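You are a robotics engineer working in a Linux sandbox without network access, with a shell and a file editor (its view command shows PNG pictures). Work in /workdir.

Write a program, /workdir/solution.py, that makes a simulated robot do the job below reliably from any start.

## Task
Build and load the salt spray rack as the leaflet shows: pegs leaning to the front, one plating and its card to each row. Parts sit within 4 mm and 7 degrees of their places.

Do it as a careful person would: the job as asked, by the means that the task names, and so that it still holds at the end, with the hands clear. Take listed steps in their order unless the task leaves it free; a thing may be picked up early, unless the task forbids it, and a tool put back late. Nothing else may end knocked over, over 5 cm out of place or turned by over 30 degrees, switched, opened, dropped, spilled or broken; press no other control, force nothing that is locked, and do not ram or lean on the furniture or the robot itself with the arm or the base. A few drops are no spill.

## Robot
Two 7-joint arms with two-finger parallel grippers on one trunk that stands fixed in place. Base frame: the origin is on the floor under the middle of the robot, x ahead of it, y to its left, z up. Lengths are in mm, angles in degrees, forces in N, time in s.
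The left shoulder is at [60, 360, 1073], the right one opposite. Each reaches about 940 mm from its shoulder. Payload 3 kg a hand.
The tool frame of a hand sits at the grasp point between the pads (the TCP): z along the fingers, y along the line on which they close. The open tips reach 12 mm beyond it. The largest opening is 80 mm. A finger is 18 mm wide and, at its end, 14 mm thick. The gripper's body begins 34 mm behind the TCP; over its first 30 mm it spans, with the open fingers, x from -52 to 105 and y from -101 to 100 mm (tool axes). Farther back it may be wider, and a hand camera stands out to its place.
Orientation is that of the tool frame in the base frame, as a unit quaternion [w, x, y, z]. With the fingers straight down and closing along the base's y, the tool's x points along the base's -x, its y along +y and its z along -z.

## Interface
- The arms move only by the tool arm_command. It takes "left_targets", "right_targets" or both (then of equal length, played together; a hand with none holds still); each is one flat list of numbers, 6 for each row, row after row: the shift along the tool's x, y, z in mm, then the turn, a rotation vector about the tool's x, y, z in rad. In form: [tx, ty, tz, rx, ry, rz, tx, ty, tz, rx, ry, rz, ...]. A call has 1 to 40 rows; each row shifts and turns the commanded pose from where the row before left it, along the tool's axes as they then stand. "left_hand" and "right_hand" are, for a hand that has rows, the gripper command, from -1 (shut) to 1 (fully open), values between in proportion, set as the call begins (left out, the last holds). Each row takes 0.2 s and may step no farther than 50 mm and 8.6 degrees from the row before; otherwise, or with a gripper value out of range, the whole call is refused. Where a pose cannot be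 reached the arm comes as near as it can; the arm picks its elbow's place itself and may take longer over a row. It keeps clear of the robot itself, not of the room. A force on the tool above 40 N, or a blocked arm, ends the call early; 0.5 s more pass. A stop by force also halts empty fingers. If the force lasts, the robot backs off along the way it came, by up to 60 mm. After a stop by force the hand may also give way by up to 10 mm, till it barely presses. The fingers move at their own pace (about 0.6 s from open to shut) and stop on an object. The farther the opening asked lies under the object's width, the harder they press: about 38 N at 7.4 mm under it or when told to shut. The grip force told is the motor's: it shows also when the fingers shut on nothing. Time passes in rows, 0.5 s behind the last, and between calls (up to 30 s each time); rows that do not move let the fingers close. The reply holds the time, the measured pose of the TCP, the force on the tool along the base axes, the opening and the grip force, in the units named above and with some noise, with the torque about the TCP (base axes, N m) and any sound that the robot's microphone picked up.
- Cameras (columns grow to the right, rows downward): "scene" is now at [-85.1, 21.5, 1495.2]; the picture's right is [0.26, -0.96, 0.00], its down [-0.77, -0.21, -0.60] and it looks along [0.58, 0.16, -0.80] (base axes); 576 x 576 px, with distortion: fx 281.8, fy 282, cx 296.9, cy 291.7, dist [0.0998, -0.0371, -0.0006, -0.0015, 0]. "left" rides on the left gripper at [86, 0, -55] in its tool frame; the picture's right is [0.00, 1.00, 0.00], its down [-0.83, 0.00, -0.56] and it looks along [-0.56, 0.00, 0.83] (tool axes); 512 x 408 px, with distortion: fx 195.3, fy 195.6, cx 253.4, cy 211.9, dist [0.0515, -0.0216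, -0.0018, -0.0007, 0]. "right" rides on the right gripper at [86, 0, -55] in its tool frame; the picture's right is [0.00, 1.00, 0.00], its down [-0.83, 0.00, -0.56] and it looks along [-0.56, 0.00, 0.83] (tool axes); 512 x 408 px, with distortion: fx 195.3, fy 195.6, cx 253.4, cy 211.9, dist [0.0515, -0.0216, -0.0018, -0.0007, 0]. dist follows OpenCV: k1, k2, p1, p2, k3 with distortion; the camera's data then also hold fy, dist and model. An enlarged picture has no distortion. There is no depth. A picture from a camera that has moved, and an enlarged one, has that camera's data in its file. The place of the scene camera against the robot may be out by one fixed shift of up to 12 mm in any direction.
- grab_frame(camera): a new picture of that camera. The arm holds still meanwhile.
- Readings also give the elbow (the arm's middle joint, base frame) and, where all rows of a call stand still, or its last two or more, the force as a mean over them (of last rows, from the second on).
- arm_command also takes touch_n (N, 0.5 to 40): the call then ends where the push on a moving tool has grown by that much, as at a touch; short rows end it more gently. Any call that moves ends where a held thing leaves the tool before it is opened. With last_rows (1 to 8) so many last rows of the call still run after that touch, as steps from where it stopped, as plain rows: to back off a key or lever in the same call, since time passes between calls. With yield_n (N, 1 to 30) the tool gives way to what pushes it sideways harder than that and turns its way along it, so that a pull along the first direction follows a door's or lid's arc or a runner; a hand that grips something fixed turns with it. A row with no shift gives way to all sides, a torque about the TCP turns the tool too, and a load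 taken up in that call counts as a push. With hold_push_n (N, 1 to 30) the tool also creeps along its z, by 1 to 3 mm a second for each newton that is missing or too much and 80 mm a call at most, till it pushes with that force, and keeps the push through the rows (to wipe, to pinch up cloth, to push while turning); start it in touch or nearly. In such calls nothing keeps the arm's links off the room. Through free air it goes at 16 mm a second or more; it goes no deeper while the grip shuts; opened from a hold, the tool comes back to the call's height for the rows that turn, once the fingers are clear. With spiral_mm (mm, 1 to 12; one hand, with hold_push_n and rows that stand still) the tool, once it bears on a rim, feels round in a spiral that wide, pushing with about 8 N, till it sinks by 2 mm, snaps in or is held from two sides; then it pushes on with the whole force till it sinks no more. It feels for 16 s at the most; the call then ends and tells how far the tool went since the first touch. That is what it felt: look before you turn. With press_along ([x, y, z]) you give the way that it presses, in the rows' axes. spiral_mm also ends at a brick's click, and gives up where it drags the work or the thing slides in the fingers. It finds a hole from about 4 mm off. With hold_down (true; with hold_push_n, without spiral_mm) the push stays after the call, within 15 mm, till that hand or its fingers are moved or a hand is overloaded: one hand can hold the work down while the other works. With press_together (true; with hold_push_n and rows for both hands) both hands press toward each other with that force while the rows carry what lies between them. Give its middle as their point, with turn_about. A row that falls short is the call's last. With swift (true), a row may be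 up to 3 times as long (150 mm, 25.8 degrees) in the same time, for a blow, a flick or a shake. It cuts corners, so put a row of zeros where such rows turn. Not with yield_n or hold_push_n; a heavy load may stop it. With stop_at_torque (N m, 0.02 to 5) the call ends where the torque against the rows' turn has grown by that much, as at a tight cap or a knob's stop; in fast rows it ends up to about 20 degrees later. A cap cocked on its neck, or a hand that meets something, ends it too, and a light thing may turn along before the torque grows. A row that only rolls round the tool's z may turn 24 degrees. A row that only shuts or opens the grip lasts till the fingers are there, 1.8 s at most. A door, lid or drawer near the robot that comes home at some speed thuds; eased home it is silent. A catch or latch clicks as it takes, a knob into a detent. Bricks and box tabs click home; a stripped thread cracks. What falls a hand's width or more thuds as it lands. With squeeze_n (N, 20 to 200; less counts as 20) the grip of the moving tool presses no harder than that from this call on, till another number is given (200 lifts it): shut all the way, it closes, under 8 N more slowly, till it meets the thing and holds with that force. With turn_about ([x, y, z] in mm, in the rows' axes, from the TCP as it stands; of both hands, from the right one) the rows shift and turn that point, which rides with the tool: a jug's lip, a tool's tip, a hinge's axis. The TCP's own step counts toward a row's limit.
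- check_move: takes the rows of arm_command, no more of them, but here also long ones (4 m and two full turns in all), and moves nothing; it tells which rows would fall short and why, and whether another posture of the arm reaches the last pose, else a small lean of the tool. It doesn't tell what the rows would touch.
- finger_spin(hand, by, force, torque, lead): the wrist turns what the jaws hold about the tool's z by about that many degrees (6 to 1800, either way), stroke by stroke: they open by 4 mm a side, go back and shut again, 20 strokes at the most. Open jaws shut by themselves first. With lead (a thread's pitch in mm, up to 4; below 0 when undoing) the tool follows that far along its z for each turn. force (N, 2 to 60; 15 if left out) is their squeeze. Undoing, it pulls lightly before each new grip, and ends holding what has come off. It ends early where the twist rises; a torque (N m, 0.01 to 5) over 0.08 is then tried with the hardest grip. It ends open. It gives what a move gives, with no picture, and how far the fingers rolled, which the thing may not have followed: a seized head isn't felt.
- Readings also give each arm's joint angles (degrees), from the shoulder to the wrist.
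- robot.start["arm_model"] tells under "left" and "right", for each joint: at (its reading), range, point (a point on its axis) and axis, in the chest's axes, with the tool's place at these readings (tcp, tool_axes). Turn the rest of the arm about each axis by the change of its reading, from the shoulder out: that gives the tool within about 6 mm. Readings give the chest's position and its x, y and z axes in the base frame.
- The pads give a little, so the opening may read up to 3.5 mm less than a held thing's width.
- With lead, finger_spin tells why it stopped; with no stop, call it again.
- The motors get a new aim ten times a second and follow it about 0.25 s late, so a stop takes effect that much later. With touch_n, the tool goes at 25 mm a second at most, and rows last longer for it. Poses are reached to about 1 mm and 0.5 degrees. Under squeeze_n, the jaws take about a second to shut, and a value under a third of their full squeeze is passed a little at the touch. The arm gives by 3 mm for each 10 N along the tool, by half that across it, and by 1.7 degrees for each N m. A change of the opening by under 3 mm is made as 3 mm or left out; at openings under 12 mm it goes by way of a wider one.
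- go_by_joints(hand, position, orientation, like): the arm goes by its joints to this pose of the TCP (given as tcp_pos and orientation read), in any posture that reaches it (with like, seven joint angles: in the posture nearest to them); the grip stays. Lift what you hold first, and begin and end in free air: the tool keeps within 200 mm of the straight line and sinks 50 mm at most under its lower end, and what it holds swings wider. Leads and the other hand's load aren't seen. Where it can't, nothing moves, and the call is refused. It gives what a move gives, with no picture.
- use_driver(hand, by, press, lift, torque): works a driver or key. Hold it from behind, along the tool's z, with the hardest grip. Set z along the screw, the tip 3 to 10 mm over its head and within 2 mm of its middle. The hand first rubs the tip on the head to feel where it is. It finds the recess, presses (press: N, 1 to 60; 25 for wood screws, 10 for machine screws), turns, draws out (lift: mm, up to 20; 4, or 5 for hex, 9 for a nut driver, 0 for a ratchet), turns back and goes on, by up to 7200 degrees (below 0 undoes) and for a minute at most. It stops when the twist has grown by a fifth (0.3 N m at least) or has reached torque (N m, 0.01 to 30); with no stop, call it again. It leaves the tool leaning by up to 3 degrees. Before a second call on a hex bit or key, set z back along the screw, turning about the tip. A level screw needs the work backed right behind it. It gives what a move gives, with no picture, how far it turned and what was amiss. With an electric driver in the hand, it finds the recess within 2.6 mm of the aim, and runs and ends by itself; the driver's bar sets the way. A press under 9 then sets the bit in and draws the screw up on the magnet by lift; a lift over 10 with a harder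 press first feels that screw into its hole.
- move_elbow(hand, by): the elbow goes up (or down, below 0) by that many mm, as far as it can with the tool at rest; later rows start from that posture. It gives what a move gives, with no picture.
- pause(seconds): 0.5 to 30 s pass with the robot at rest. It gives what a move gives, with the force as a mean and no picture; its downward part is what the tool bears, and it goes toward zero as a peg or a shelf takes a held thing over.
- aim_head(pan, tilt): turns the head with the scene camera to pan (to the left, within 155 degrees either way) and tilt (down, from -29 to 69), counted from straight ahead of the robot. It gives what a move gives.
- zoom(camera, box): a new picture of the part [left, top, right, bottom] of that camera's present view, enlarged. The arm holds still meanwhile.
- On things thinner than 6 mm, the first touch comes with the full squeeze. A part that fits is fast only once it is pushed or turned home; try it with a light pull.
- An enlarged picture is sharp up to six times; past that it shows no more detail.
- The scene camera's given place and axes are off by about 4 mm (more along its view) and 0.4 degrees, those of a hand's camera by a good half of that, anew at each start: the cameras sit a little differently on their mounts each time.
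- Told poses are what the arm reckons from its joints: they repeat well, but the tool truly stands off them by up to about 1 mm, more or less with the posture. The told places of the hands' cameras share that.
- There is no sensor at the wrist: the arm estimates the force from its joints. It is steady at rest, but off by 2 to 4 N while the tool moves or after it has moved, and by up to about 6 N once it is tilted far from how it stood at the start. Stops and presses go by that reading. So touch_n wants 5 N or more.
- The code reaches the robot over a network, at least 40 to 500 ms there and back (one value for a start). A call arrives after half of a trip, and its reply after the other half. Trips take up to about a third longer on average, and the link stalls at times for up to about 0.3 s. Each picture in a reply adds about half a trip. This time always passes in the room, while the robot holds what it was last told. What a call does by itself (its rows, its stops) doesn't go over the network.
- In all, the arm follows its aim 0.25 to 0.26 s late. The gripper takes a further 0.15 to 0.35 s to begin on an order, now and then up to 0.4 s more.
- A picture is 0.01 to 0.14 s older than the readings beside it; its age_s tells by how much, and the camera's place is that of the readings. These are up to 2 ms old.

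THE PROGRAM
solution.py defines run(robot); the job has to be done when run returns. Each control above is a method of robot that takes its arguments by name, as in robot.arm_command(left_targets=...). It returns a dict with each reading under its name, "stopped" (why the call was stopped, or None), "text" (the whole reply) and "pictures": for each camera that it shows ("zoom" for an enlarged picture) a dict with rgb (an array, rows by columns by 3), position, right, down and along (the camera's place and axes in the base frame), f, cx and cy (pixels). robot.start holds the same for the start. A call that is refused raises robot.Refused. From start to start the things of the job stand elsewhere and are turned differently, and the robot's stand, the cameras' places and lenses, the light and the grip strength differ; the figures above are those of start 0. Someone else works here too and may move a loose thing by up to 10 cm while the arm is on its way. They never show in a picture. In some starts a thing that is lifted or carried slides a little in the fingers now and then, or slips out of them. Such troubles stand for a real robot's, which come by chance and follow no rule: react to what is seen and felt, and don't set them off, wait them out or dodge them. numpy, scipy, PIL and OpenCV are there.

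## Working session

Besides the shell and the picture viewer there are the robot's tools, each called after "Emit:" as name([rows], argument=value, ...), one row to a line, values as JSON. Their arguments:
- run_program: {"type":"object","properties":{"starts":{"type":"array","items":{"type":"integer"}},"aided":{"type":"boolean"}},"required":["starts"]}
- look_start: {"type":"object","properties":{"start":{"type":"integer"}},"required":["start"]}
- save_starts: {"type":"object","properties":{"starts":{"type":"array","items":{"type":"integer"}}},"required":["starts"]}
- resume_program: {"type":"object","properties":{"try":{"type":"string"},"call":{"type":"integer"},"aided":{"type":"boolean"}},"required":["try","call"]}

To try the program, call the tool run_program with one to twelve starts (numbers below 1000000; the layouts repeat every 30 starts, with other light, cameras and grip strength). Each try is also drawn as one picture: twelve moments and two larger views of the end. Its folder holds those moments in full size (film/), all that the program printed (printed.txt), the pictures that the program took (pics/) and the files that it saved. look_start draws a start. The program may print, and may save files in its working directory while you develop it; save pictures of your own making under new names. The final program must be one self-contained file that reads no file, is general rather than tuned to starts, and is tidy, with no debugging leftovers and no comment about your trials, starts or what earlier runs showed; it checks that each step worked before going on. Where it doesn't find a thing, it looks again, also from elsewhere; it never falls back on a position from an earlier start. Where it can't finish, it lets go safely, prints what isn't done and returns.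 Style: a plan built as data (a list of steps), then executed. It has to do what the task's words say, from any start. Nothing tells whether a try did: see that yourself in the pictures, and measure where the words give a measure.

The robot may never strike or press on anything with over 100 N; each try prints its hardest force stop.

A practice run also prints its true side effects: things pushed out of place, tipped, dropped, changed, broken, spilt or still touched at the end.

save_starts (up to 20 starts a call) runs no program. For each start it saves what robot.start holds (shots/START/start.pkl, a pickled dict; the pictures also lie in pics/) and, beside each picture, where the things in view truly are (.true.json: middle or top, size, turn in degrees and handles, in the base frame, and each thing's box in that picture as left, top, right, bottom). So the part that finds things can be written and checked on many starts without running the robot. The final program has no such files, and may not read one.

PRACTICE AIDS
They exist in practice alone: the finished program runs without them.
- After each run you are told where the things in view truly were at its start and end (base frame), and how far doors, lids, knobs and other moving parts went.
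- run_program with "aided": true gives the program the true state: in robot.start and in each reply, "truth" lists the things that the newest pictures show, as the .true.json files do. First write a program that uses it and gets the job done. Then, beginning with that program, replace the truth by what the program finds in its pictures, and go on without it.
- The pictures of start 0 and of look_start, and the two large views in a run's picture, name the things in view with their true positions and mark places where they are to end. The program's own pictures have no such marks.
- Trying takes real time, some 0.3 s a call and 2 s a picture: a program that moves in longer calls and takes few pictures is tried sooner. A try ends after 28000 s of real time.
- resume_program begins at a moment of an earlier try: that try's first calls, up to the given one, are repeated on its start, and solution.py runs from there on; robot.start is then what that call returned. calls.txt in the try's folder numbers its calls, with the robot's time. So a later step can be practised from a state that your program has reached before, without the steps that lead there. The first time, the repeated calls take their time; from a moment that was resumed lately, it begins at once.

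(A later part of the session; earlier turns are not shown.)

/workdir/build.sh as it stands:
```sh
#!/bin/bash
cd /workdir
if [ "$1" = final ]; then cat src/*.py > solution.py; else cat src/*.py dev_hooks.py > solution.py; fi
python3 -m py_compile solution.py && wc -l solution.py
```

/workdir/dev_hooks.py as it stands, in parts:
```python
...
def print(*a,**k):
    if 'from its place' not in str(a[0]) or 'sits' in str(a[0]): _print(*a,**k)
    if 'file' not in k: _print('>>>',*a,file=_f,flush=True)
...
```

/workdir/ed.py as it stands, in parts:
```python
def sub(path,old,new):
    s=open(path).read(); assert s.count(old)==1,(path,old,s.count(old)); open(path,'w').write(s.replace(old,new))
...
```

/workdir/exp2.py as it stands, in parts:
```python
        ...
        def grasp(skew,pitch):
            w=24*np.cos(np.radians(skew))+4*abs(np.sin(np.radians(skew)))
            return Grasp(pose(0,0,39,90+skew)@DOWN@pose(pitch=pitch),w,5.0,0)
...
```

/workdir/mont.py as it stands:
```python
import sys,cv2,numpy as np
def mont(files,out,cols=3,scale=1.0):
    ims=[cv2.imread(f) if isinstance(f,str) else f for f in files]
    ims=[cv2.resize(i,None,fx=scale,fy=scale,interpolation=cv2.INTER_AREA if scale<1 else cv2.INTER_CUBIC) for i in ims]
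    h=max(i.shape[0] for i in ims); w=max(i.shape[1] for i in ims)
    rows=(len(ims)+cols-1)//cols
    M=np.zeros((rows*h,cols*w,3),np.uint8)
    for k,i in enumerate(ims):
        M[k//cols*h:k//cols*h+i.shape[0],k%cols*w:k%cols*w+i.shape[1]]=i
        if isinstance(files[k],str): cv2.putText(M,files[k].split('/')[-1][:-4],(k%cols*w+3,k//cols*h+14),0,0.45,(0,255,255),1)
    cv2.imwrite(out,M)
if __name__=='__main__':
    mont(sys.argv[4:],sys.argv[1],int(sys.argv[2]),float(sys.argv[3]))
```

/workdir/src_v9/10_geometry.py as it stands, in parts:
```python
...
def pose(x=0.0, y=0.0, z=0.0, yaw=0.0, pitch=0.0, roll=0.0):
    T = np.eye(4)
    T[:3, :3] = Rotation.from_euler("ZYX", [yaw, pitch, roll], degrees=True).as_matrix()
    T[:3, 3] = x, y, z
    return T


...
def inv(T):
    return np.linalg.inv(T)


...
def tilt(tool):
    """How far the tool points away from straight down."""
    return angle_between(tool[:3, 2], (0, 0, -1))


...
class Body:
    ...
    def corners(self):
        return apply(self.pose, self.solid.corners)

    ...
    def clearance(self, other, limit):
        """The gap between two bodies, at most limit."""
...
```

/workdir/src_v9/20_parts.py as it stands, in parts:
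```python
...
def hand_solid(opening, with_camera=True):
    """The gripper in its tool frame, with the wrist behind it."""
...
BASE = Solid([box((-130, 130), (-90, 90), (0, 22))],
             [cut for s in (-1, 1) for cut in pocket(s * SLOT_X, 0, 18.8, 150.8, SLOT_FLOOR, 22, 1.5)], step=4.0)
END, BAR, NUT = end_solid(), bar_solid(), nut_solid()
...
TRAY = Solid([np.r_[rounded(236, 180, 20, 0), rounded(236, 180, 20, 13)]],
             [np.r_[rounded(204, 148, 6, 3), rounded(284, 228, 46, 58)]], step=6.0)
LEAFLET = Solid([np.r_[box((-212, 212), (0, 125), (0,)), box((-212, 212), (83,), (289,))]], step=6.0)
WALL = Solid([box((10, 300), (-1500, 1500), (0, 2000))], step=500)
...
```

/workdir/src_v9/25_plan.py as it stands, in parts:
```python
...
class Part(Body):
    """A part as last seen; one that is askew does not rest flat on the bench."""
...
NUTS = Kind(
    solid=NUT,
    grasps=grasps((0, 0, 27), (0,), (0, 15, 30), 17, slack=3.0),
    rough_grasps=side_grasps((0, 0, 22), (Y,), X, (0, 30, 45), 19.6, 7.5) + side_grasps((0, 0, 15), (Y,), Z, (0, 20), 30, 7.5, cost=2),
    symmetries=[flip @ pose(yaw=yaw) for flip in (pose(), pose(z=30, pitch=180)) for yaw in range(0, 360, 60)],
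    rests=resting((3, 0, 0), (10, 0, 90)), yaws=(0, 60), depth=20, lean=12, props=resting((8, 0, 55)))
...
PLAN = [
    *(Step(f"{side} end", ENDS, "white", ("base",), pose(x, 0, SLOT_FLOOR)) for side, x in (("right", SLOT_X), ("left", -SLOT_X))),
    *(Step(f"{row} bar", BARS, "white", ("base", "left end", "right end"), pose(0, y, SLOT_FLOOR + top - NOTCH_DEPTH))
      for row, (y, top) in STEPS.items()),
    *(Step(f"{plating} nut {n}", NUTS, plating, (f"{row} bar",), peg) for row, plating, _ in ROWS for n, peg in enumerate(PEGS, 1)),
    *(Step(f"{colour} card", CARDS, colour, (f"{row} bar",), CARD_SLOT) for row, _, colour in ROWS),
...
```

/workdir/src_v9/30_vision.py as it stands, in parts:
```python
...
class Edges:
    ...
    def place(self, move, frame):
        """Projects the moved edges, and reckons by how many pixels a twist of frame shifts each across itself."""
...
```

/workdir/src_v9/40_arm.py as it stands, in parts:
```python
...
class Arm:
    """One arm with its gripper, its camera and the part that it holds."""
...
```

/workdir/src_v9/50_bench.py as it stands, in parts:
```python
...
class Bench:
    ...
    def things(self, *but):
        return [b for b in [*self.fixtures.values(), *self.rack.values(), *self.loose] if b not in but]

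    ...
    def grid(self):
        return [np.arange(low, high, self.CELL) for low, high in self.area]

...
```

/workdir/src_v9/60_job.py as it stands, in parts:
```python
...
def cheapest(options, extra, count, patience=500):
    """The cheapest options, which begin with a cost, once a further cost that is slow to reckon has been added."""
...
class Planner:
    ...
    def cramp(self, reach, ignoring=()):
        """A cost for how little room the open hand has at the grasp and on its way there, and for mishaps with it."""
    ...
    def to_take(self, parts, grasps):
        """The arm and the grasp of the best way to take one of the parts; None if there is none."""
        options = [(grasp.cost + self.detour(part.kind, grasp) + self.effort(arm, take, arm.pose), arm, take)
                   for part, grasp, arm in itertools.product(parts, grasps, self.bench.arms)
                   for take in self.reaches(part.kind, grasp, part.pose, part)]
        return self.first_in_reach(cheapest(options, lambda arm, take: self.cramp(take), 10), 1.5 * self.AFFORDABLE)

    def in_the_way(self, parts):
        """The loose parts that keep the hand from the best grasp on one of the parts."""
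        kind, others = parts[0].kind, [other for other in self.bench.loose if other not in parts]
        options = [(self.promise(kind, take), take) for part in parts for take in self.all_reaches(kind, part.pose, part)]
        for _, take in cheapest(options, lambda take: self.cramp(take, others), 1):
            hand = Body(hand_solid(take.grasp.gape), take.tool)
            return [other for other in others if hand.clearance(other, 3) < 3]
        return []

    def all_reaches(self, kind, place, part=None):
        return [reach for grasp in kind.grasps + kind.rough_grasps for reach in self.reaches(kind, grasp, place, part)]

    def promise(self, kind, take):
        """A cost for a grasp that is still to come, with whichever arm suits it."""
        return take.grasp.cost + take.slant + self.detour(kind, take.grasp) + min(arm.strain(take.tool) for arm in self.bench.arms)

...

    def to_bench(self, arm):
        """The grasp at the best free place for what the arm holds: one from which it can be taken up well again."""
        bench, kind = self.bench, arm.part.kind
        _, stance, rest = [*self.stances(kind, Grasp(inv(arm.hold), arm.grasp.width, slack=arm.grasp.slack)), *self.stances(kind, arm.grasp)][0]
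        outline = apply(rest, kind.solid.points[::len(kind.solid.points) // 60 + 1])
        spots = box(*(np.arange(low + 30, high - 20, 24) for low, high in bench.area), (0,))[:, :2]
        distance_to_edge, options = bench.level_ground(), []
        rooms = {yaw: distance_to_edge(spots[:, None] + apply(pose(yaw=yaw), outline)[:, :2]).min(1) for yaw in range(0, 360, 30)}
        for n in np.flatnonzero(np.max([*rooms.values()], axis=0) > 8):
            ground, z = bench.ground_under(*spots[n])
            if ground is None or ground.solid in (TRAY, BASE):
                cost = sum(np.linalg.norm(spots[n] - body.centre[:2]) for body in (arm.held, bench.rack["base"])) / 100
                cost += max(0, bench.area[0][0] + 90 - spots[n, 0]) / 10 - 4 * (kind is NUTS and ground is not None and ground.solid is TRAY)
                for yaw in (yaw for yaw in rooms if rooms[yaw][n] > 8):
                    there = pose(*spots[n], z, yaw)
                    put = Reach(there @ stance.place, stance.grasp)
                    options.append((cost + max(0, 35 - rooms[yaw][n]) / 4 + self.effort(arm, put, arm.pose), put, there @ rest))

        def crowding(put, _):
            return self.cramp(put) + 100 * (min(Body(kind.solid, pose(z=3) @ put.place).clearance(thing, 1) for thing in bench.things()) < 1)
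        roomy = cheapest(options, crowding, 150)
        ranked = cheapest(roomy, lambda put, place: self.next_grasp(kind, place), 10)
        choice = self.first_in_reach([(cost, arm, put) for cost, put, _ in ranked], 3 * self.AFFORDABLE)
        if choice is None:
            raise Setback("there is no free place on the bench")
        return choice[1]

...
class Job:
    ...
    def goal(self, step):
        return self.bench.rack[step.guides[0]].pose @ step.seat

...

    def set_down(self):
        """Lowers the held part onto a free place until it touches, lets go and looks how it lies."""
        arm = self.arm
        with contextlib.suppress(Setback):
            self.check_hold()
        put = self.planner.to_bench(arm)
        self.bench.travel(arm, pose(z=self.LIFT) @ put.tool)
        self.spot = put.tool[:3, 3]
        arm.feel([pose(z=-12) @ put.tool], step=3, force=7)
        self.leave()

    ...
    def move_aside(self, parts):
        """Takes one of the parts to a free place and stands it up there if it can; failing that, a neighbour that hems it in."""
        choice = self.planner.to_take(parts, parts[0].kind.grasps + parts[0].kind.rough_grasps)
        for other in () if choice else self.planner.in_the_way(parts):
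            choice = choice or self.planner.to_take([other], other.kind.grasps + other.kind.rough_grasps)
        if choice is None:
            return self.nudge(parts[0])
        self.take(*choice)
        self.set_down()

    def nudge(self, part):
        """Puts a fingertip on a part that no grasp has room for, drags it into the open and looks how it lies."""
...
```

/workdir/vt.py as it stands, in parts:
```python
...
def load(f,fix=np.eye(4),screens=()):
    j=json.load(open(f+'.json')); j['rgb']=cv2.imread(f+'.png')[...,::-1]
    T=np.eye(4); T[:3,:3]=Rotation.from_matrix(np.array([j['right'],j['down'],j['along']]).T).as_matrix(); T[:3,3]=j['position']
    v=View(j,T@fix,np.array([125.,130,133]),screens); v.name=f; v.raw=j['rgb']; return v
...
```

View /workdir/m.png

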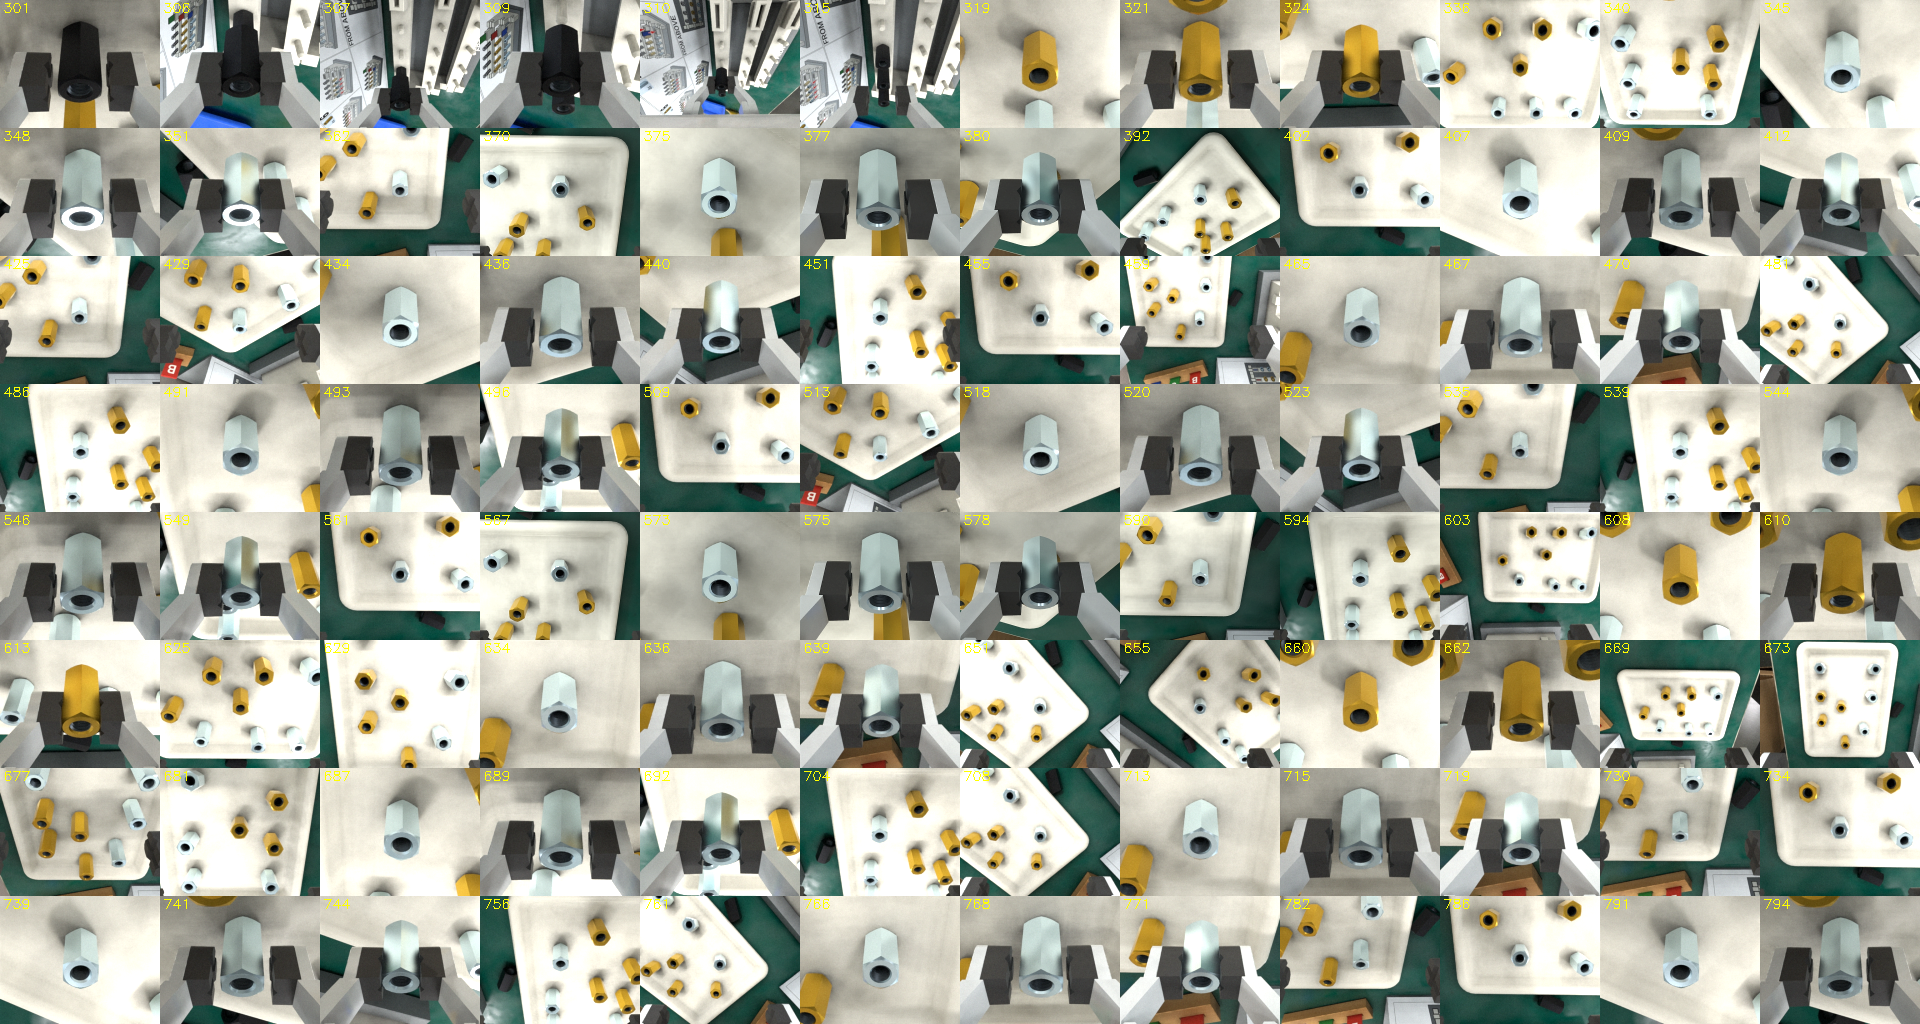

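```bash
cd /workdir && cat mkres.py; sed -n 1,400p src/50_bench.py
```

```text
# prints a preamble that gives a resumed run the cameras' data of a start
import sys,pickle,numpy as np
s=pickle.load(open(f'shots/{sys.argv[1]}/start.pkl','rb'))
P={c:{k:(np.asarray(v).tolist() if k not in('model',) else v) for k,v in p.items() if k in('position','right','down','along','f','cx','cy','dist')}|{'shape':p['rgb'].shape} for c,p in s['pictures'].items()}
R={k:np.asarray(s[k]).tolist() for k in s if k.endswith(('tcp_pos','orientation','width'))}
print(f'''
_P={P!r}
for p in _P.values(): p['rgb']=np.zeros(p['shape'],np.uint8)
class _Start:
    def __init__(s,robot): s.start={R!r}|dict(pictures=_P); s._r=robot
    def __getattr__(s,k): return getattr(s._r,k)
''')


# ---------------------------------------------------------------- what is where

def around(centre, radius):
    return tuple((c - radius, c + radius) for c in centre[:2])


def padded(bodies, margin):
    """Corners of boxes round the bodies, with a margin."""
    return np.vstack([apply(b.pose, box(*zip(b.solid.low - margin, b.solid.high + margin))) for b in bodies])


def level(move, about):
    """The part of a small move that keeps things flat on the bench, as it acts at a point."""
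    x, y, _ = apply(move, about)
    return pose(x, y, 0, heading(move)) @ pose(*-about[:2])


def flat(T):
    return pose(*T[:2, 3], BENCH, heading(T))


class Bench:
    """The things on the bench as last seen, and the moves of the arms among them."""
    SURE, LIKELY = 0.66, 0.5
    MARGIN, CELL = 18.0, 5.0
    REACH = (150, 900), (-550, 850)
    SORTS = list(dict.fromkeys((step.kind, step.colour) for step in PLAN))

    def __init__(self, robot):
        self.robot = robot
        self.arms = [Arm(robot, "left"), Arm(robot, "right")]
        self.scene = Camera(robot, "scene")
        self.scene_pose = camera_pose(self.scene.data)
        self.area = self.REACH
        self.top = Body(TOP, pose(z=BENCH))
        self.shoulders = [Body(SHOULDER, pose(*arm.shoulder)) for arm in self.arms]
        self.fixtures, self.rack, self.loose = {}, {}, []
        self.eyes, self.bare, self.clutter = [], None, None

    def things(self, *but):
        return [b for b in [*self.fixtures.values(), *self.rack.values(), *self.loose] if b not in but]

    def room(self, bodies, limit):
        return min(body.clearance(thing, limit) for body in bodies for thing in [self.top, *self.shoulders, *self.things()])

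    # -- moving

    def travel(self, arm, target):
        """Takes the arm to the target by the shortest way that keeps clear of everything."""
        arm.raise_elbow()
        start = arm.pose
        ends = [(T[:3, 3], self.room(arm.bodies(T), self.MARGIN)) for T in (start, target)]
        bearable = max(arm.strain(start), arm.strain(target))

        def is_clear(tool, care):
            wanted = min(care * self.MARGIN, *(room + care * np.linalg.norm(tool[:3, 3] - end) / 4 for end, room in ends))
            return arm.strain(tool) < bearable + 6 / care and self.room(arm.bodies(tool), self.MARGIN) > wanted - 1.5

        def length(route):
            return sum(gap(a, b)[0] + 10 for a, b in zip([start, *route], route))
        routes = []
        for up, over, back in itertools.product((0, 15, 35, 65, 110, 170, 280), (0, 20, 50, 110, 240), (0, 60, 140)):
            routes.append([pose(-back, 0, rise) @ T for rise, T in ((up, start), (over, target)) if rise or back] + [target])
        routes.sort(key=length)
        for care in (1.0, 0.5, 0.15):
            refusals = 0
            for route in routes:
                poses = arm.through(route, step=12, turn=5)
                if refusals < 4 and all(is_clear(T, care) for first in (3, 1, 2, 0) for T in poses[first::4]):
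                    if arm.can_reach(route):
                        return arm.go(route)
                    refusals += 1
        arm.is_stuck = True
        raise Setback(f"the {arm.side} arm has no clear way")

    def park(self, *arms):
        for arm in arms:
            if not arm.is_wound_up and gap(arm.pose, arm.parking)[0] > 10:
                with contextlib.suppress(Setback):
                    self.travel(arm, arm.parking)
            if arm.is_wound_up or gap(arm.pose, arm.parking)[0] > 10:
                arm.unwind()

    def call_on(self, arm):
        self.park(*(other for other in self.arms if other is not arm or arm.is_wound_up))

    def overlook(self, point, radius, arms=None):
        """Brings a hand's camera over the point, at another place than the last few times; returns that arm."""
        distance, options = 150 + 1.2 * radius, []
        arms = arms or [arm for arm in self.arms if arm.part] or self.arms
        for arm, yaw, pitch, slant in itertools.product(arms, range(-180, 180, 45), (0, 15), (15, 30, 45)):
            turned = pose(yaw=yaw) @ DOWN @ pose(pitch=pitch)
            eye = point - distance * apply(pose(yaw=yaw, pitch=-slant), (0, 0, -1))
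            tool = pose(*eye - apply(turned, arm.mount[:3, 3])) @ turned
            stale = sum(max(0, 1 - np.linalg.norm(eye - old) / (0.55 * distance)) for old in self.eyes[-3:])
            hidden = any(fixture.hides(eye, np.array([point + (0, 0, 25)]))[0] for fixture in self.fixtures.values())
            away, turn = gap(arm.pose, tool)
            if slant + pitch <= 45:
                options.append((arm.strain(tool) + slant / 8 + turn / 90 + away / 400 + 12 * stale + 20 * hidden, arm, tool, eye))
        roomy = (option for option in sorted(options, key=lambda o: o[0]) if self.room(option[1].bodies(option[2], Arm.OPEN), 30) >= 30)
        for _, arm, tool, eye in itertools.islice(roomy, 6):
            self.call_on(arm)
            if arm.can_reach([tool]):
                self.travel(arm, tool)
                if not arm.part:
                    arm.grip(Arm.OPEN)
                self.eyes.append(eye)
                return arm
        raise Setback("there is no room to look from above")

    # -- looking

    def scene_view(self, area, height=80):
        return self.scene.view(self.scene_pose, box(*area, (BENCH, BENCH + height)))

    def scene_sights(self):
        """The bench in strips, each with its view, while the arms are out of the way."""
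        self.park(*self.arms)
        depth, (right, left) = self.area
        borders = np.linspace(right, left, 5)
        return [(self.scene_view((depth, (a - 140, b + 140))), (depth, (a - 15, b + 15))) for a, b in zip(borders, borders[1:])]

    def hand_view(self, spot, radius, arms=None):
        arm = self.overlook(spot, radius, arms)
        view = arm.look(box(*around(spot, radius), (BENCH, BENCH + 60)))
        view.screens += arm.bodies(arm.pose)[1:]
        return view

    def find_base(self, view, area, lift=1.0):
        """The base in that area, in whatever light, by the best of several fits: its front face and its top can pass for each other."""
        sights = [(view.darkened(factor), area) for factor in np.geomspace(0.75, 1.7, 8)]
        for _, base in detect(sights, BASE, "grey", pose(z=BENCH), (-135, -45), lift=lift):
            guesses = [base.moved(pose(x)) for x in (0, -12, 12, -24, 24)]
            result, base = max(((settle(guess, [view], 4, 0.8, lift=lift), guess) for guess in guesses), key=lambda f: f[0].support)
            if result.support > self.LIKELY:
                return base.moved(result.move)
        raise Setback("the base is not in sight")

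    def turn_head(self, pan):
        self.robot.aim_head(pan=pan, tilt=53)
        self.scene_pose = camera_pose(self.robot.grab_frame(camera="scene")["pictures"]["scene"])

    def survey(self):
        """Calibrates the cameras and finds the bench, the base and what stands behind it."""
        self.area = self.REACH
        for arm in self.arms:
            arm.go([arm.clear_of_bench, arm.parking])
        overview = self.scene_view(self.area, 300)
        base = self.find_base(overview, self.area, lift=6)
        close = self.scene.view(self.scene_pose, padded([base], 50))
        seen = self.find_base(close, around(base.centre, 70), lift=5)
        self.scene.white = overview.white = np.median(close.rgb[close.silhouette([seen])], axis=0)
        self.rack["base"] = base = Body(BASE, flat(seen.pose))
        self.correct_scene(base.pose @ inv(seen.pose), overview)
        for arm in self.arms[::-1]:
            calibrated = arm.calibrate()
            view = self.hand_view(base.centre, 150, [arm])
            arm.camera.white = view.white = np.median(view.rgb[view.silhouette([base]) & ~view.silhouette(view.screens)], axis=0)
            if not (calibrated or arm.calibrate()):
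                raise Setback(f"the {arm.side} camera does not show the fingers")
        seen = flat(self.find_base(view, around(base.centre, 130)).pose)
        if gap(base.pose, seen)[0] < 25:
            self.correct_scene(seen @ inv(base.pose), overview)
        base.pose = seen

    def correct_scene(self, move, overview):
        """Shifts the head camera's pose, and finds the bench's edges, the wall and the leaflet with it."""
        self.scene_pose = overview.pose = move @ self.scene_pose
        overview.eye = overview.pose[:3, 3]
        xs, ys = np.arange(100, 1000, 3.0), np.arange(-600, 900, 3.0)
        green = overview.flatten(overview.likeness("bench"), xs, ys, BENCH) > 0.5
        self.area = tuple(axis[np.flatnonzero(counts > 0.2 * counts.max())[[0, -1]]] for axis, counts in ((xs, green.sum(1)), (ys, green.sum(0))))
        back = self.area[0][1]
        self.fixtures["wall"] = Body(WALL, pose(back))
        behind = ((back - 130, back), around(self.rack["base"].centre, 250)[1])
        self.find_fixture("leaflet", [(overview, behind)], LEAFLET, "paper", (-105, -75))

    def find_fixture(self, name, sights, solid, colour, yaws):
        for quality, body in detect(sights, solid, colour, pose(z=BENCH), yaws):
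            if quality > self.LIKELY:
                self.fixtures[name] = body

    def missing(self, kind, colour):
        """How many parts of that sort are neither in the rack, nor in a hand, nor seen lying about."""
        wanted = sum(step.kind is kind and step.colour == colour and step.name not in self.rack for step in PLAN)
        known = [*self.loose, *(arm.part for arm in self.arms if arm.part)]
        return wanted - sum(part.kind is kind and part.colour == colour for part in known)

    def missing_sorts(self):
        return [sort for sort in self.SORTS if self.missing(*sort) > 0]

    def take_stock(self, least=SURE):
        """Finds the missing parts: with the head camera, then with the hands' cameras, first where it showed likely ones."""
        sights = self.scene_sights()
        self.find_fixture("stand", sights, STAND, "wood", (-180, 0))
        self.find_fixture("tray", sights, TRAY, "white", (-90, 90))
        doubtful = []
        for kind, colour in sorted(self.missing_sorts(), key=lambda sort: -sort[0].solid.size):
            for quality, body in detect(sights, kind.solid, colour, kind.rests[0], kind.yaws, self.missing(kind, colour), self.things()):
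                if quality > (self.SURE if kind in (ENDS, BARS) else self.LIKELY):
                    self.loose.append(Part(body.solid, body.pose, colour, kind))
                else:
                    doubtful.append((body.centre, body.span + 20))
        self.map_bare_bench(self.scene_view(self.area))
        depth, (right, left) = self.area
        sweep = [np.array([np.mean(depth), y, BENCH]) for y in np.linspace(left - 150, right + 150, 5)]
        fellows = [part.centre for part in self.loose if any(part.kind is kind for kind, _ in self.missing_sorts())]
        sweep.sort(key=lambda spot: sum(np.linalg.norm(spot - centre) for centre in fellows or [self.rack["base"].centre]))
        if "stand" in self.fixtures and any(kind is CARDS for kind, _ in self.missing_sorts()):
            doubtful.append((self.fixtures["stand"].centre, 110))
        for spot, radius in doubtful + [(spot, 210) for spot in sweep]:
            if self.missing_sorts():
                self.review(spot, radius, least)

    def grid(self):
        return [np.arange(low, high, self.CELL) for low, high in self.area]

    def map_bare_bench(self, view):
        """Notes which cells of the bench hold nothing but known things, and which lie at sizeable unknown ones."""
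        known = view.silhouette([thing for thing in self.things() if thing.solid is not WALL])
        bare = view.flatten(np.maximum(view.match("bench"), known), *self.grid(), BENCH) > 0.5
        self.bare = ndimage.binary_closing(bare, iterations=2)
        self.clutter = ndimage.binary_dilation(ndimage.binary_erosion(~self.bare, iterations=4), iterations=6)

    def cells(self, points):
        """The indices of the bench's cells that lie under the points."""
        cells = np.rint((points[:, :2] - [low for low, _ in self.area]) / self.CELL).astype(int)
        return tuple(cells[((cells >= 0) & (cells < self.bare.shape)).all(1)].T)

    def dips_into_clutter(self, hand):
        """Whether the hand, apart from its fingers, comes low over something that is not a known thing."""
        points = apply(hand.pose, hand.solid.points[hand.solid.points[:, 2] < -33])
        return self.clutter[self.cells(points[points[:, 2] < BENCH + 40])].any()

    def level_ground(self, *but):
        """A function that tells for places on the bench how far it is to the nearest edge of the bench or of anything on it."""
        free = self.bare.copy()
        for thing in self.things(*but):
            free[self.cells(apply(thing.pose, thing.solid.points))] = False
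        return RegularGridInterpolator(self.grid(), self.CELL * ndimage.distance_transform_edt(free), bounds_error=False, fill_value=0)

    def ground_under(self, x, y):
        """The known thing that lies at a place, if any, and the height of what one would set a part on there."""
        eye = np.array([x, y, BENCH + 1000])
        for thing in self.things():
            depth = thing.solid.cast(apply(inv(thing.pose), eye), -thing.pose[2:3, :3])[0][0]
            if depth < 1000:
                return thing, eye[2] - depth
        return None, BENCH

    def confirm(self, part, view, shift, least, share):
        """Corrects a loose part's pose by a view; tells whether enough of its edges and of its colour are there."""
        others, turn, fits = self.things(part), 100 * shift / part.solid.size, []
        for alias in (pose(), *part.kind.aliases):
            guess = Body(part.solid, part.pose @ alias, part.colour)
            result = settle(guess, [view], shift, turn, others, *((shift, turn) if part.askew else (min(1.5, shift / 2), 0.3)))
            fits.append((result.support - 0.08 * bool(fits), guess.moved(result.move)))
            if result.support > 0.8:
                break
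        support, seen = max(fits, key=lambda f: f[0])
        if support < least or view.colour_share(seen, part.colour, others) < share:
            return False
        part.pose = seen.pose
        return True

    def refit_fixtures(self, views, spot, radius):
        """The tray, the stand and the leaflet stand loose: corrects the poses of those that are near a spot."""
        for fixture in self.fixtures.values():
            outline = apply(fixture.pose, fixture.solid.points)
            if fixture.solid is not WALL and np.linalg.norm(outline - spot, axis=1).min() < radius:
                shift = 3 if fixture.solid is LEAFLET else 8
                result = settle(fixture, views, shift, 75 * shift / fixture.solid.size, self.things(fixture), 0.3, 0.05)
                if result.support > self.LIKELY:
                    fixture.pose = level(result.move, fixture.centre) @ fixture.pose

    def review(self, spot, radius=150, least=SURE, suspects=()):
        """Looks round a spot from above, forgets the parts that are gone and finds the missing ones, at last from close by."""
        spot = np.r_[spot[:2], BENCH]
        views = [self.hand_view(spot, radius)]
        for part in [part for part in self.loose if np.linalg.norm(part.centre - spot) < 0.8 * radius]:
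            if views[0].shows(part.corners).mean() > 0.9 and not self.confirm(part, views[0], 2.5, 0.5, 0.3):
                self.loose.remove(part)
        if self.missing_sorts():
            views.append(self.hand_view(spot, radius))
        self.refit_fixtures(views, spot, radius)
        distant = []
        for kind, colour in self.missing_sorts():
            for quality, part in hunt(views, around(spot, radius), kind, colour, self.missing(kind, colour), self.things(), suspects):
                if radius > part.span + 25 and 0.45 < quality < 0.92:
                    distant.append((part, self.LIKELY if quality > least else least))
                elif quality > least:
                    if kind is CARDS and part.pose[2, 2] < 0.9 and is_upside_down(part, max(views, key=lambda view: view.silhouette([part]).sum())):
                        part.pose = part.pose @ pose(z=40, pitch=180)
                    self.loose.append(part)
        for part, enough in distant:
            if self.missing(part.kind, part.colour) > 0:
                self.review(part.centre, part.span, enough, [part])

    def shift_rack(self, move):
        for body in self.rack.values():
            body.pose = move @ body.pose

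    def find_rack(self):
        """Looks at the base from above and takes the rack to be where it now stands."""
        base, rack = self.rack["base"], list(self.rack.values())
        view = self.hand_view(base.centre, 210)
        for is_far in (False, True):
            move = flat(self.find_base(view, around(base.centre, 130)).pose) @ inv(base.pose) if is_far else pose()
            result = fit([body.moved(move) for body in rack], [view], move @ base.pose, (6, 6, 1, 0.2, 0.2, 2), self.things(*rack))
            if result.support > self.SURE - 0.05 * is_far:
                return self.shift_rack(level(result.move @ move, base.centre))
        raise Setback("the rack is not in sight")
```

```bash
cd /workdir && python3 - <<'EOF'
import glob,cv2,numpy as np,os
from mont import mont
fs=sorted(glob.glob('runs/054_start152/pics/*zoom*.png'),key=lambda f:int(os.path.basename(f).split('_')[0]))
n=lambda f:int(os.path.basename(f).split('_')[0])
sel=[f for f in fs if 235<n(f)<300][:18]+[f for f in fs if 800<n(f)<965][:30]
ims=[]
for f in sel:
    im=cv2.resize(cv2.imread(f),(200,160),interpolation=cv2.INTER_AREA); im=np.clip(im*1.3,0,255).astype(np.uint8)
    cv2.putText(im,str(n(f)),(3,12),0,0.45,(0,255,255),1); ims.append(im)
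mont(ims,'m.png',8,1.0)
EOF
sed -n '285,312p' runs/054_start152/calls.txt | tr '\n' ';'
```

```text
285 479.3 s arm_command;286 479.6 s zoom;287 483.7 s check_move;288 484.2 s check_move;289 485.5 s arm_command;290 489.1 s arm_command;291 490.9 s arm_command;292 492.4 s arm_command;293 492.8 s check_move;294 493.2 s check_move;295 495.0 s arm_command;296 497.1 s arm_command;297 497.5 s zoom;298 498.2 s check_move;299 498.7 s check_move;300 502.3 s arm_command;301 502.8 s zoom;302 510.8 s check_move;303 511.2 s check_move;304 513.1 s arm_command;305 514.8 s arm_command;306 515.2 s zoom;307 519.1 s arm_command;308 519.5 s zoom;309 521.3 s arm_command;310 522.6 s arm_command;311 523.0 s zoom;312 527.8 s check_move;
```

View /workdir/m.png

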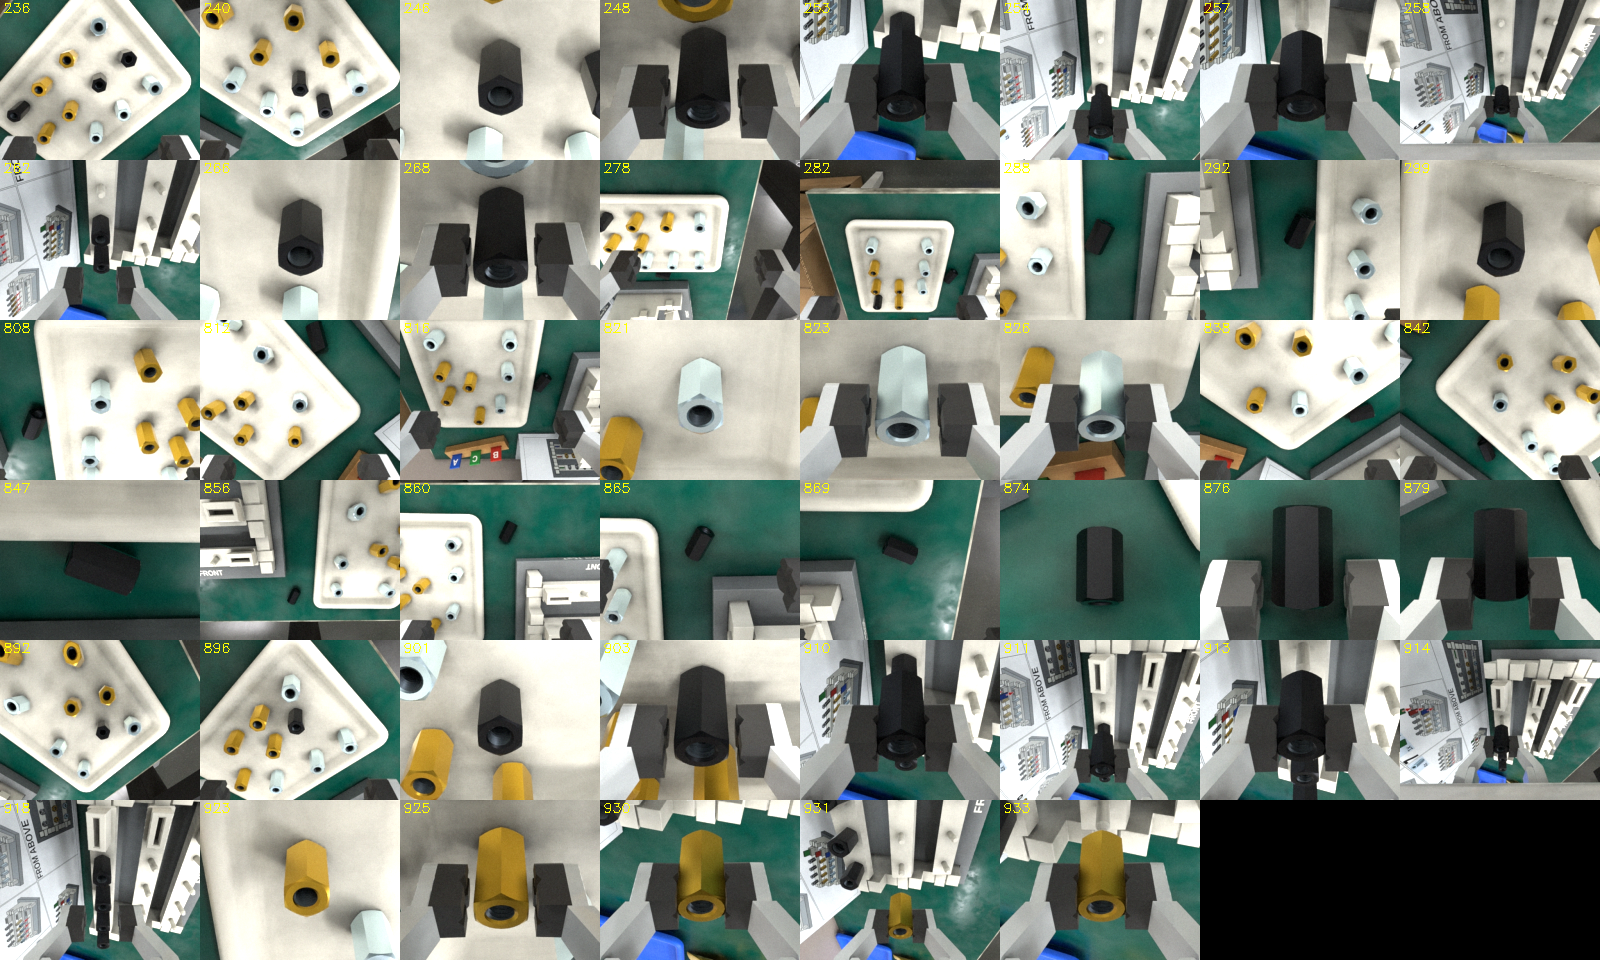

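```bash
cd /workdir && cat w7.py | head -60; echo ----; cat drop3_hooks.py | head -50; cat runs/054_start152/pics/288_zoom.json | head -c 900; ls shots | tr '\n' ' '
```

```text
exec(open('vt.py').read())
# tray colour and the letter's place on the cards
for s in range(10):
    F=zooms(f'007_start{s}'); t=truth(s); P=lambda x: pose(*x['centre'][:2],x['foot_top_z'][0],x['yaw'])
    tb=Body(BASE,P([x for x in t if 'base' in x['name']][0])); v=load(F[1]); white=np.median(v.rgb[v.silhouette([tb])],0)
    v=load(F[3]); c=np.mean([x['centre'] for x in t if 'nut' in x['name']],0)
    m=v.silhouette([Body(TRAY,pose(c[0],c[1],750))]); r,g,b=np.log((v.rgb[m]+4)/(white+4)).T; k=(r+g+b)/3>0.1
    print(s,*[np.percentile(f[k],[5,50,95]) for f in ((r+g+b)/3,r-b,g-(r+b)/2)])
v=load('runs/015_start4/pics/020_zoom'); T=pose(705.1,-153.4,755.6,-112.3)
X,Z=np.meshgrid(np.arange(-16,16,.15),np.arange(44,-4,-.15))
ims=[v.sample(v.rgb,v.pixels(apply(T,np.stack([X,X*0+y,Z],-1))))[...,::-1].astype(np.uint8) for y in(-2,)]
mont([v.raw[...,::-1].copy()]+ims,'pics/m.png',2)
----

# ======== practice: drops into the corridor, short plan
_RNG=[None]; _LAST=[None]; _DONE={}
_go=Arm.go
def go(self,stations):
    if _RNG[0] is None: _RNG[0]=np.random.default_rng(int(self.robot.start['left_tcp_pos'][0]*10))
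    g=_RNG[0]; st=[x.function for x in _i.stack(0)[1:4]]
    _go(self,stations)
    if self.part and st[0]=='lift' and self.part.solid in (NUT,CARD):
        b=_J[0].bench; key=(id(self.part.solid),self.part.colour)
        if key in _DONE or (self.part.solid is NUT and sum(p.colour==self.part.colour and p.solid is NUT for p in b.loose)): return
        _DONE[key]=1
        for _ in range(40):
            xy=apply(b.rack['base'].pose,(g.uniform(145,185),g.uniform(-20,105),0))[:2]
            for z in (835,850,870,890):
                T=pose(*xy,z,self.spin_and_tilt(self.pose)[0])@DOWN@pose(pitch=g.choice([-20,20]))
                T=pose(*xy-(T@self.hold)[:2,3])@T
                if b.room(self.bodies(T,50),10)>=10 and self.can_reach([T]):
                    b.travel(self,T); self.part=None; self.follow([self.pose],self.opening+25); _p('   DROP carry')
                    raise Setback('practice drop')
Arm.go=go
_J=[None]; _ji=Job.__init__
def ji(self,r): _ji(self,r); _J[0]=self
Job.__init__=ji
Job.inspect=lambda s:None; Job.ROUNDS=1
{"position": [408.1, 4.8, 962.8], "right": [-0.0025, 1.0, -0.0028], "down": [0.8284, 0.0037, 0.5601], "along": [0.5601, -0.001, -0.8284], "f": 531.5, "cx": 251.9, "cy": 375.2, "age_s": 0.024}0 1 10 11 12 13 14 15 16 17 18 19 2 20 21 22 23 24 25 26 27 28 29 3 4 5 6 7 8 9 900 901 902 903 904 905 906 907 908 909 910 911 912 913 914 915 916 917 918 919 920 921 922 923 924 925 926 927 928 929 930 931 932 933 934 935 936 937 938 939 940 941 942 943 944 945 946 947 948 949 950 951 952 953 954 955 956 957 958 959 
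```

```bash
cd /workdir && cat vt.py | head -40; cat > gap152.py <<'EOF'
import pickle,glob,json,sys,time
exec(''.join(open(f).read() for f in sorted(glob.glob((sys.argv[1] if len(sys.argv)>1 else 'src')+'/*.py'))))
np.set_printoptions(precision=1,suppress=True,linewidth=200)
class R:
    start=pickle.load(open('shots/2/start.pkl','rb')); Refused=RuntimeError
def ray(n,u,v,z):
    d=json.load(open(f'runs/054_start152/pics/{n}_zoom.json')); r=np.array(d['along'])+(u-d['cx'])/d['f']*np.array(d['right'])+(v-d['cy'])/d['f']*np.array(d['down'])
    p=np.array(d['position']); return p+r*(z-p[2])/r[2]
im=cv2.imread('runs/054_start152/pics/288_zoom.png'); m=(im.max(2)<45); m[:,:200]=0; m[:,300:]=0; m[:120]=0; m[270:]=0
lab,n=ndimage.label(ndimage.binary_opening(m,iterations=3)); k=np.argmax(np.bincount(lab[lab>0])); vv,uu=np.nonzero(lab==k)
P=np.array([ray(288,u,v,759) for u,v in zip(uu[::7],vv[::7])]); c=P.mean(0); ax=np.linalg.svd(P-c)[2][0]; print('nut',c,np.degrees(np.arctan2(ax[1],ax[0])))
job=Job(R()); b=job.bench; pl=job.planner
b.area=((300,760),(-260,800)); b.bare=np.ones([len(g) for g in b.grid()],bool); b.clutter=~b.bare
b.call_on=lambda a:None; Arm.can_reach=lambda s,x:True
b.rack['base']=Body(BASE,pose(500,180,750,-89))
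for s in PLAN[:8]: b.rack[s.name]=Part(s.kind.solid,job.goal(s),s.colour,s.kind)
b.fixtures['tray']=Body(TRAY,pose(460.5,-97.5,750,-1)); b.fixtures['wall']=Body(WALL,pose(760)); b.fixtures['leaflet']=Body(LEAFLET,pose(620,190,750,-89))
for col,pts in (('silver',[(436,-49),(386,-48),(385,-144),(486,-50)]),('gold',[(485,-146),(435,-145),(535,-99),(485,-98)])):
    for x,y in pts: b.loose.append(Part(NUT,pose(x,y,753,-91),col,NUTS))
T=pose(*c[:2],0,np.degrees(np.arctan2(ax[1],ax[0]))+90)@pose(z=758.5,roll=90)@pose(z=-15)@pose(yaw=0)
nut=Part(NUT,T,'black',NUTS); b.loose.append(nut); print(nut.centre,nut.corners[:,2].min())
parts=[nut]; others=[o for o in b.loose if o is not nut]
print('to_take',pl.to_take(parts,NUTS.grasps+NUTS.rough_grasps))
options=[(pl.promise(NUTS,t),t) for t in pl.all_reaches(NUTS,nut.pose,nut)]
for cost,t in cheapest(options,lambda t:pl.cramp(t,others),4): print('ignoring',round(cost,1),round(t.cramp,1),round(tilt(t.tool)),t.grasp.width)
print('in the way',pl.in_the_way(parts))
EOF
python3 gap152.py 2>&1 | cut -c1-260 | tail -20
```

```text
import glob,json,time,pickle,sys
exec(''.join(open(f).read() for f in sorted(glob.glob('src/[123]*.py'))))
from mont import mont
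np.set_printoptions(precision=2,suppress=True,linewidth=170)
def load(f,fix=np.eye(4),screens=()):
    j=json.load(open(f+'.json')); j['rgb']=cv2.imread(f+'.png')[...,::-1]
    T=np.eye(4); T[:3,:3]=Rotation.from_matrix(np.array([j['right'],j['down'],j['along']]).T).as_matrix(); T[:3,3]=j['position']
    v=View(j,T@fix,np.array([125.,130,133]),screens); v.name=f; v.raw=j['rgb']; return v
def zooms(run): return [f[:-4] for f in sorted(glob.glob(f'runs/{run}/pics/*zoom.png'))]
def draw(v,bodies,screens=(),k=1.2,gain=1.0):
    im=cv2.resize(np.clip(v.raw[...,::-1]*gain,0,255).astype(np.uint8),None,fx=k,fy=k,interpolation=cv2.INTER_CUBIC)
    if bodies:
        e=Edges(v,bodies,screens)
        for p in v.pixels(e.points): cv2.circle(im,tuple(np.round(((p+.5)*k-.5)*16).astype(int)),14,(0,0,255),-1,cv2.LINE_AA,4)
    return im
def truth(s): return json.load(open(glob.glob(f'shots/{s%30}/pics/*scene*.true.json')[0]))['things']
def eul(T): return np.r_[T[:3,3],Rotation.from_matrix(T[:3,:3]).as_euler('ZYX',degrees=True)]
def QP(p,q):
    T=np.eye(4); T[:3,:3]=Rotation.from_quat([*q[1:],q[0]]).as_matrix(); T[:3,3]=p; return T
nut [464.    3.3 759. ] -24.196067279868103
[464.    3.3 758.5] 750.0129510429125
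to_take None
ignoring 183.6 151.8 20 30
ignoring 183.6 151.8 20 30
ignoring 199.5 165.8 40 30
ignoring 199.5 165.8 40 30
in the way []
```

```bash
cd /workdir && python3 - <<'EOF'
exec(open('ed.py').read())
sub(J, '''    def in_the_way(self, parts):
        """The loose parts that keep the hand from the best grasp on one of the parts."""
        kind, others = parts[0].kind, [other for other in self.bench.loose if other not in parts]
        options = [(self.promise(kind, take), take) for part in parts for take in self.all_reaches(kind, part.pose, part)]
        for _, take in cheapest(options, lambda take: self.cramp(take, others), 1):
            hand = Body(hand_solid(take.grasp.gape), take.tool)
            return [other for other in others if hand.clearance(other, 3) < 3]
        return []
''', '''    def room_to_clear(self, parts, others):
        """The hand at the best grasp on one of the parts if the others were gone; None if there would still be no good one."""
        kind = parts[0].kind
        options = [(self.promise(kind, take), take) for part in parts for take in self.all_reaches(kind, part.pose, part)]
        for cost, take in cheapest(options, lambda take: self.cramp(take, others), 1):
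            return Body(hand_solid(take.grasp.gape), take.tool) if cost < 1.4 * self.AFFORDABLE else None
        return None
''')
sub(J, '''    def to_bench(self, arm):
''', '''    def to_bench(self, arm, kept_free):
''')
sub(J, '''            return self.cramp(put) + 100 * (min(Body(kind.solid, pose(z=3) @ put.place).clearance(thing, 1) for thing in bench.things()) < 1)
''', '''            body = Body(kind.solid, pose(z=3) @ put.place)
            intrudes = kept_free is not None and body.clearance(kept_free, 12) < 12
            return self.cramp(put) + 100 * (intrudes or any(body.clearance(thing, 1) < 1 for thing in bench.things()))
''')
sub(J, '''    def set_down(self):
''', '''    def set_down(self, kept_free=None):
''')
sub(J, "put = self.planner.to_bench(arm)", "put = self.planner.to_bench(arm, kept_free)")
sub(J, '''        for other in () if choice else self.planner.in_the_way(parts):
            choice = choice or self.planner.to_take([other], other.kind.grasps + other.kind.rough_grasps)
        if choice is None:
            return self.nudge(parts[0])
        self.take(*choice)
        self.set_down()
''', '''        others = [other for other in self.bench.loose if other not in parts]
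        hand = None if choice else self.planner.room_to_clear(parts, others)
        for other in (other for other in others if hand and hand.clearance(other, 3) < 3):
            choice = choice or self.planner.to_take([other], other.kind.grasps + other.kind.rough_grasps)
        if choice is None:
            return self.nudge(parts[0])
        self.take(*choice)
        self.set_down(hand)
''')
EOF
grep -n "in_the_way\|__len__\|__bool__" src/*.py dev_hooks.py; sed -n '/^class Body/,/^def /p' src/10_geometry.py | head -70
sed -i "s/^print('in the way'.*/print('room',pl.room_to_clear(parts,others)); t=time.time(); r=pl.to_nudge(nut); print('nudge',r and (r[0].side,(r[2].place-r[1].place)[:2,3]),time.time()-t)/" gap152.py
cat >> gap152.py <<'EOF'
# a nut that lies in the tray between standing ones
b.loose.remove(nut); rng=np.random.default_rng(0); n=0
for k in range(60):
    T=pose(rng.uniform(420,520),rng.uniform(-140,-60),0,rng.uniform(0,360))@pose(z=761.5,roll=90)@pose(z=-15)
    nut=Part(NUT,T,'black',NUTS)
    if min(nut.clearance(o,1) for o in others)<1: continue
    b.loose.append(nut)
    if pl.to_take([nut],NUTS.grasps+NUTS.rough_grasps) is None:
        hand=pl.room_to_clear([nut],others); near=[o for o in others if hand and hand.clearance(o,3)<3]
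        print(k,nut.centre,'hand',hand is not None,'neighbours',len(near)); 
        if near:
            arm,take=pl.to_take([near[0]],NUTS.grasps+NUTS.rough_grasps); b.loose.remove(near[0])
            arm.part,arm.grasp,arm.hold=near[0],take.grasp,inv(take.grasp.pose)
            put=pl.to_bench(arm,hand); print('   set at',put.place[:3,3],'room',Body(NUT,put.place).clearance(hand,50)); arm.part=None; b.loose.append(near[0])
        n+=1
    b.loose.remove(nut)
    if n>=4: break
EOF
timeout 550 python3 gap152.py 2>&1 | cut -c1-200 | tail -14
```

```text
class Body:
    solid: Solid
    pose: np.ndarray
    colour: str = ""

    @property
    def centre(self):
        return apply(self.pose, self.solid.centre)

    @property
    def corners(self):
        return apply(self.pose, self.solid.corners)

    @property
    def span(self):
        """The radius of a close look at it."""
        return 40 + self.solid.size / 2

    def moved(self, move):
        return Body(self.solid, move @ self.pose, self.colour)

    def surrounds(self, point, margin):
        local = apply(inv(self.pose), point)
        return (local > self.solid.low - margin).all() and (local < self.solid.high + margin).all()

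    def hides(self, eye, points):
        """Which of the points this body hides from the eye."""
        local = inv(self.pose)
        eye, points = apply(local, eye), apply(local, points)
        if (np.minimum(eye, points.min(0)) > self.solid.high).any() or (np.maximum(eye, points.max(0)) < self.solid.low).any():
            return np.zeros(len(points), bool)
        return self.solid.cast(eye, unit(points - eye))[0] < np.linalg.norm(points - eye, axis=1) - 0.5

    def clearance(self, other, limit):
        """The gap between two bodies, at most limit."""
        relative = inv(self.pose) @ other.pose
        corners = apply(relative, other.solid.corners)
        if (corners.min(0) > self.solid.high + limit).any() or (corners.max(0) < self.solid.low - limit).any():
            return limit
        return min(self.solid.distance(apply(relative, other.solid.points), limit),
                   other.solid.distance(apply(inv(relative), self.solid.points), limit))
nut [464.    3.3 759. ] -24.196067279868103
[464.    3.3 758.5] 750.0129510429125
to_take None
ignoring 183.6 151.8 20 30
ignoring 183.6 151.8 20 30
ignoring 199.5 165.8 40 30
ignoring 199.5 165.8 40 30
room None
nudge ('right', array([-96.6,  25.9])) 12.587185859680176
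20 [ 460.5 -124.1  761.5] hand True neighbours 5
   set at [ 594. -230.  750.] room 50
```

```bash
cd /workdir && ./build.sh && cat drop3_hooks.py >> solution.py && python3 -m py_compile solution.py
```

```text
1979 solution.py
```

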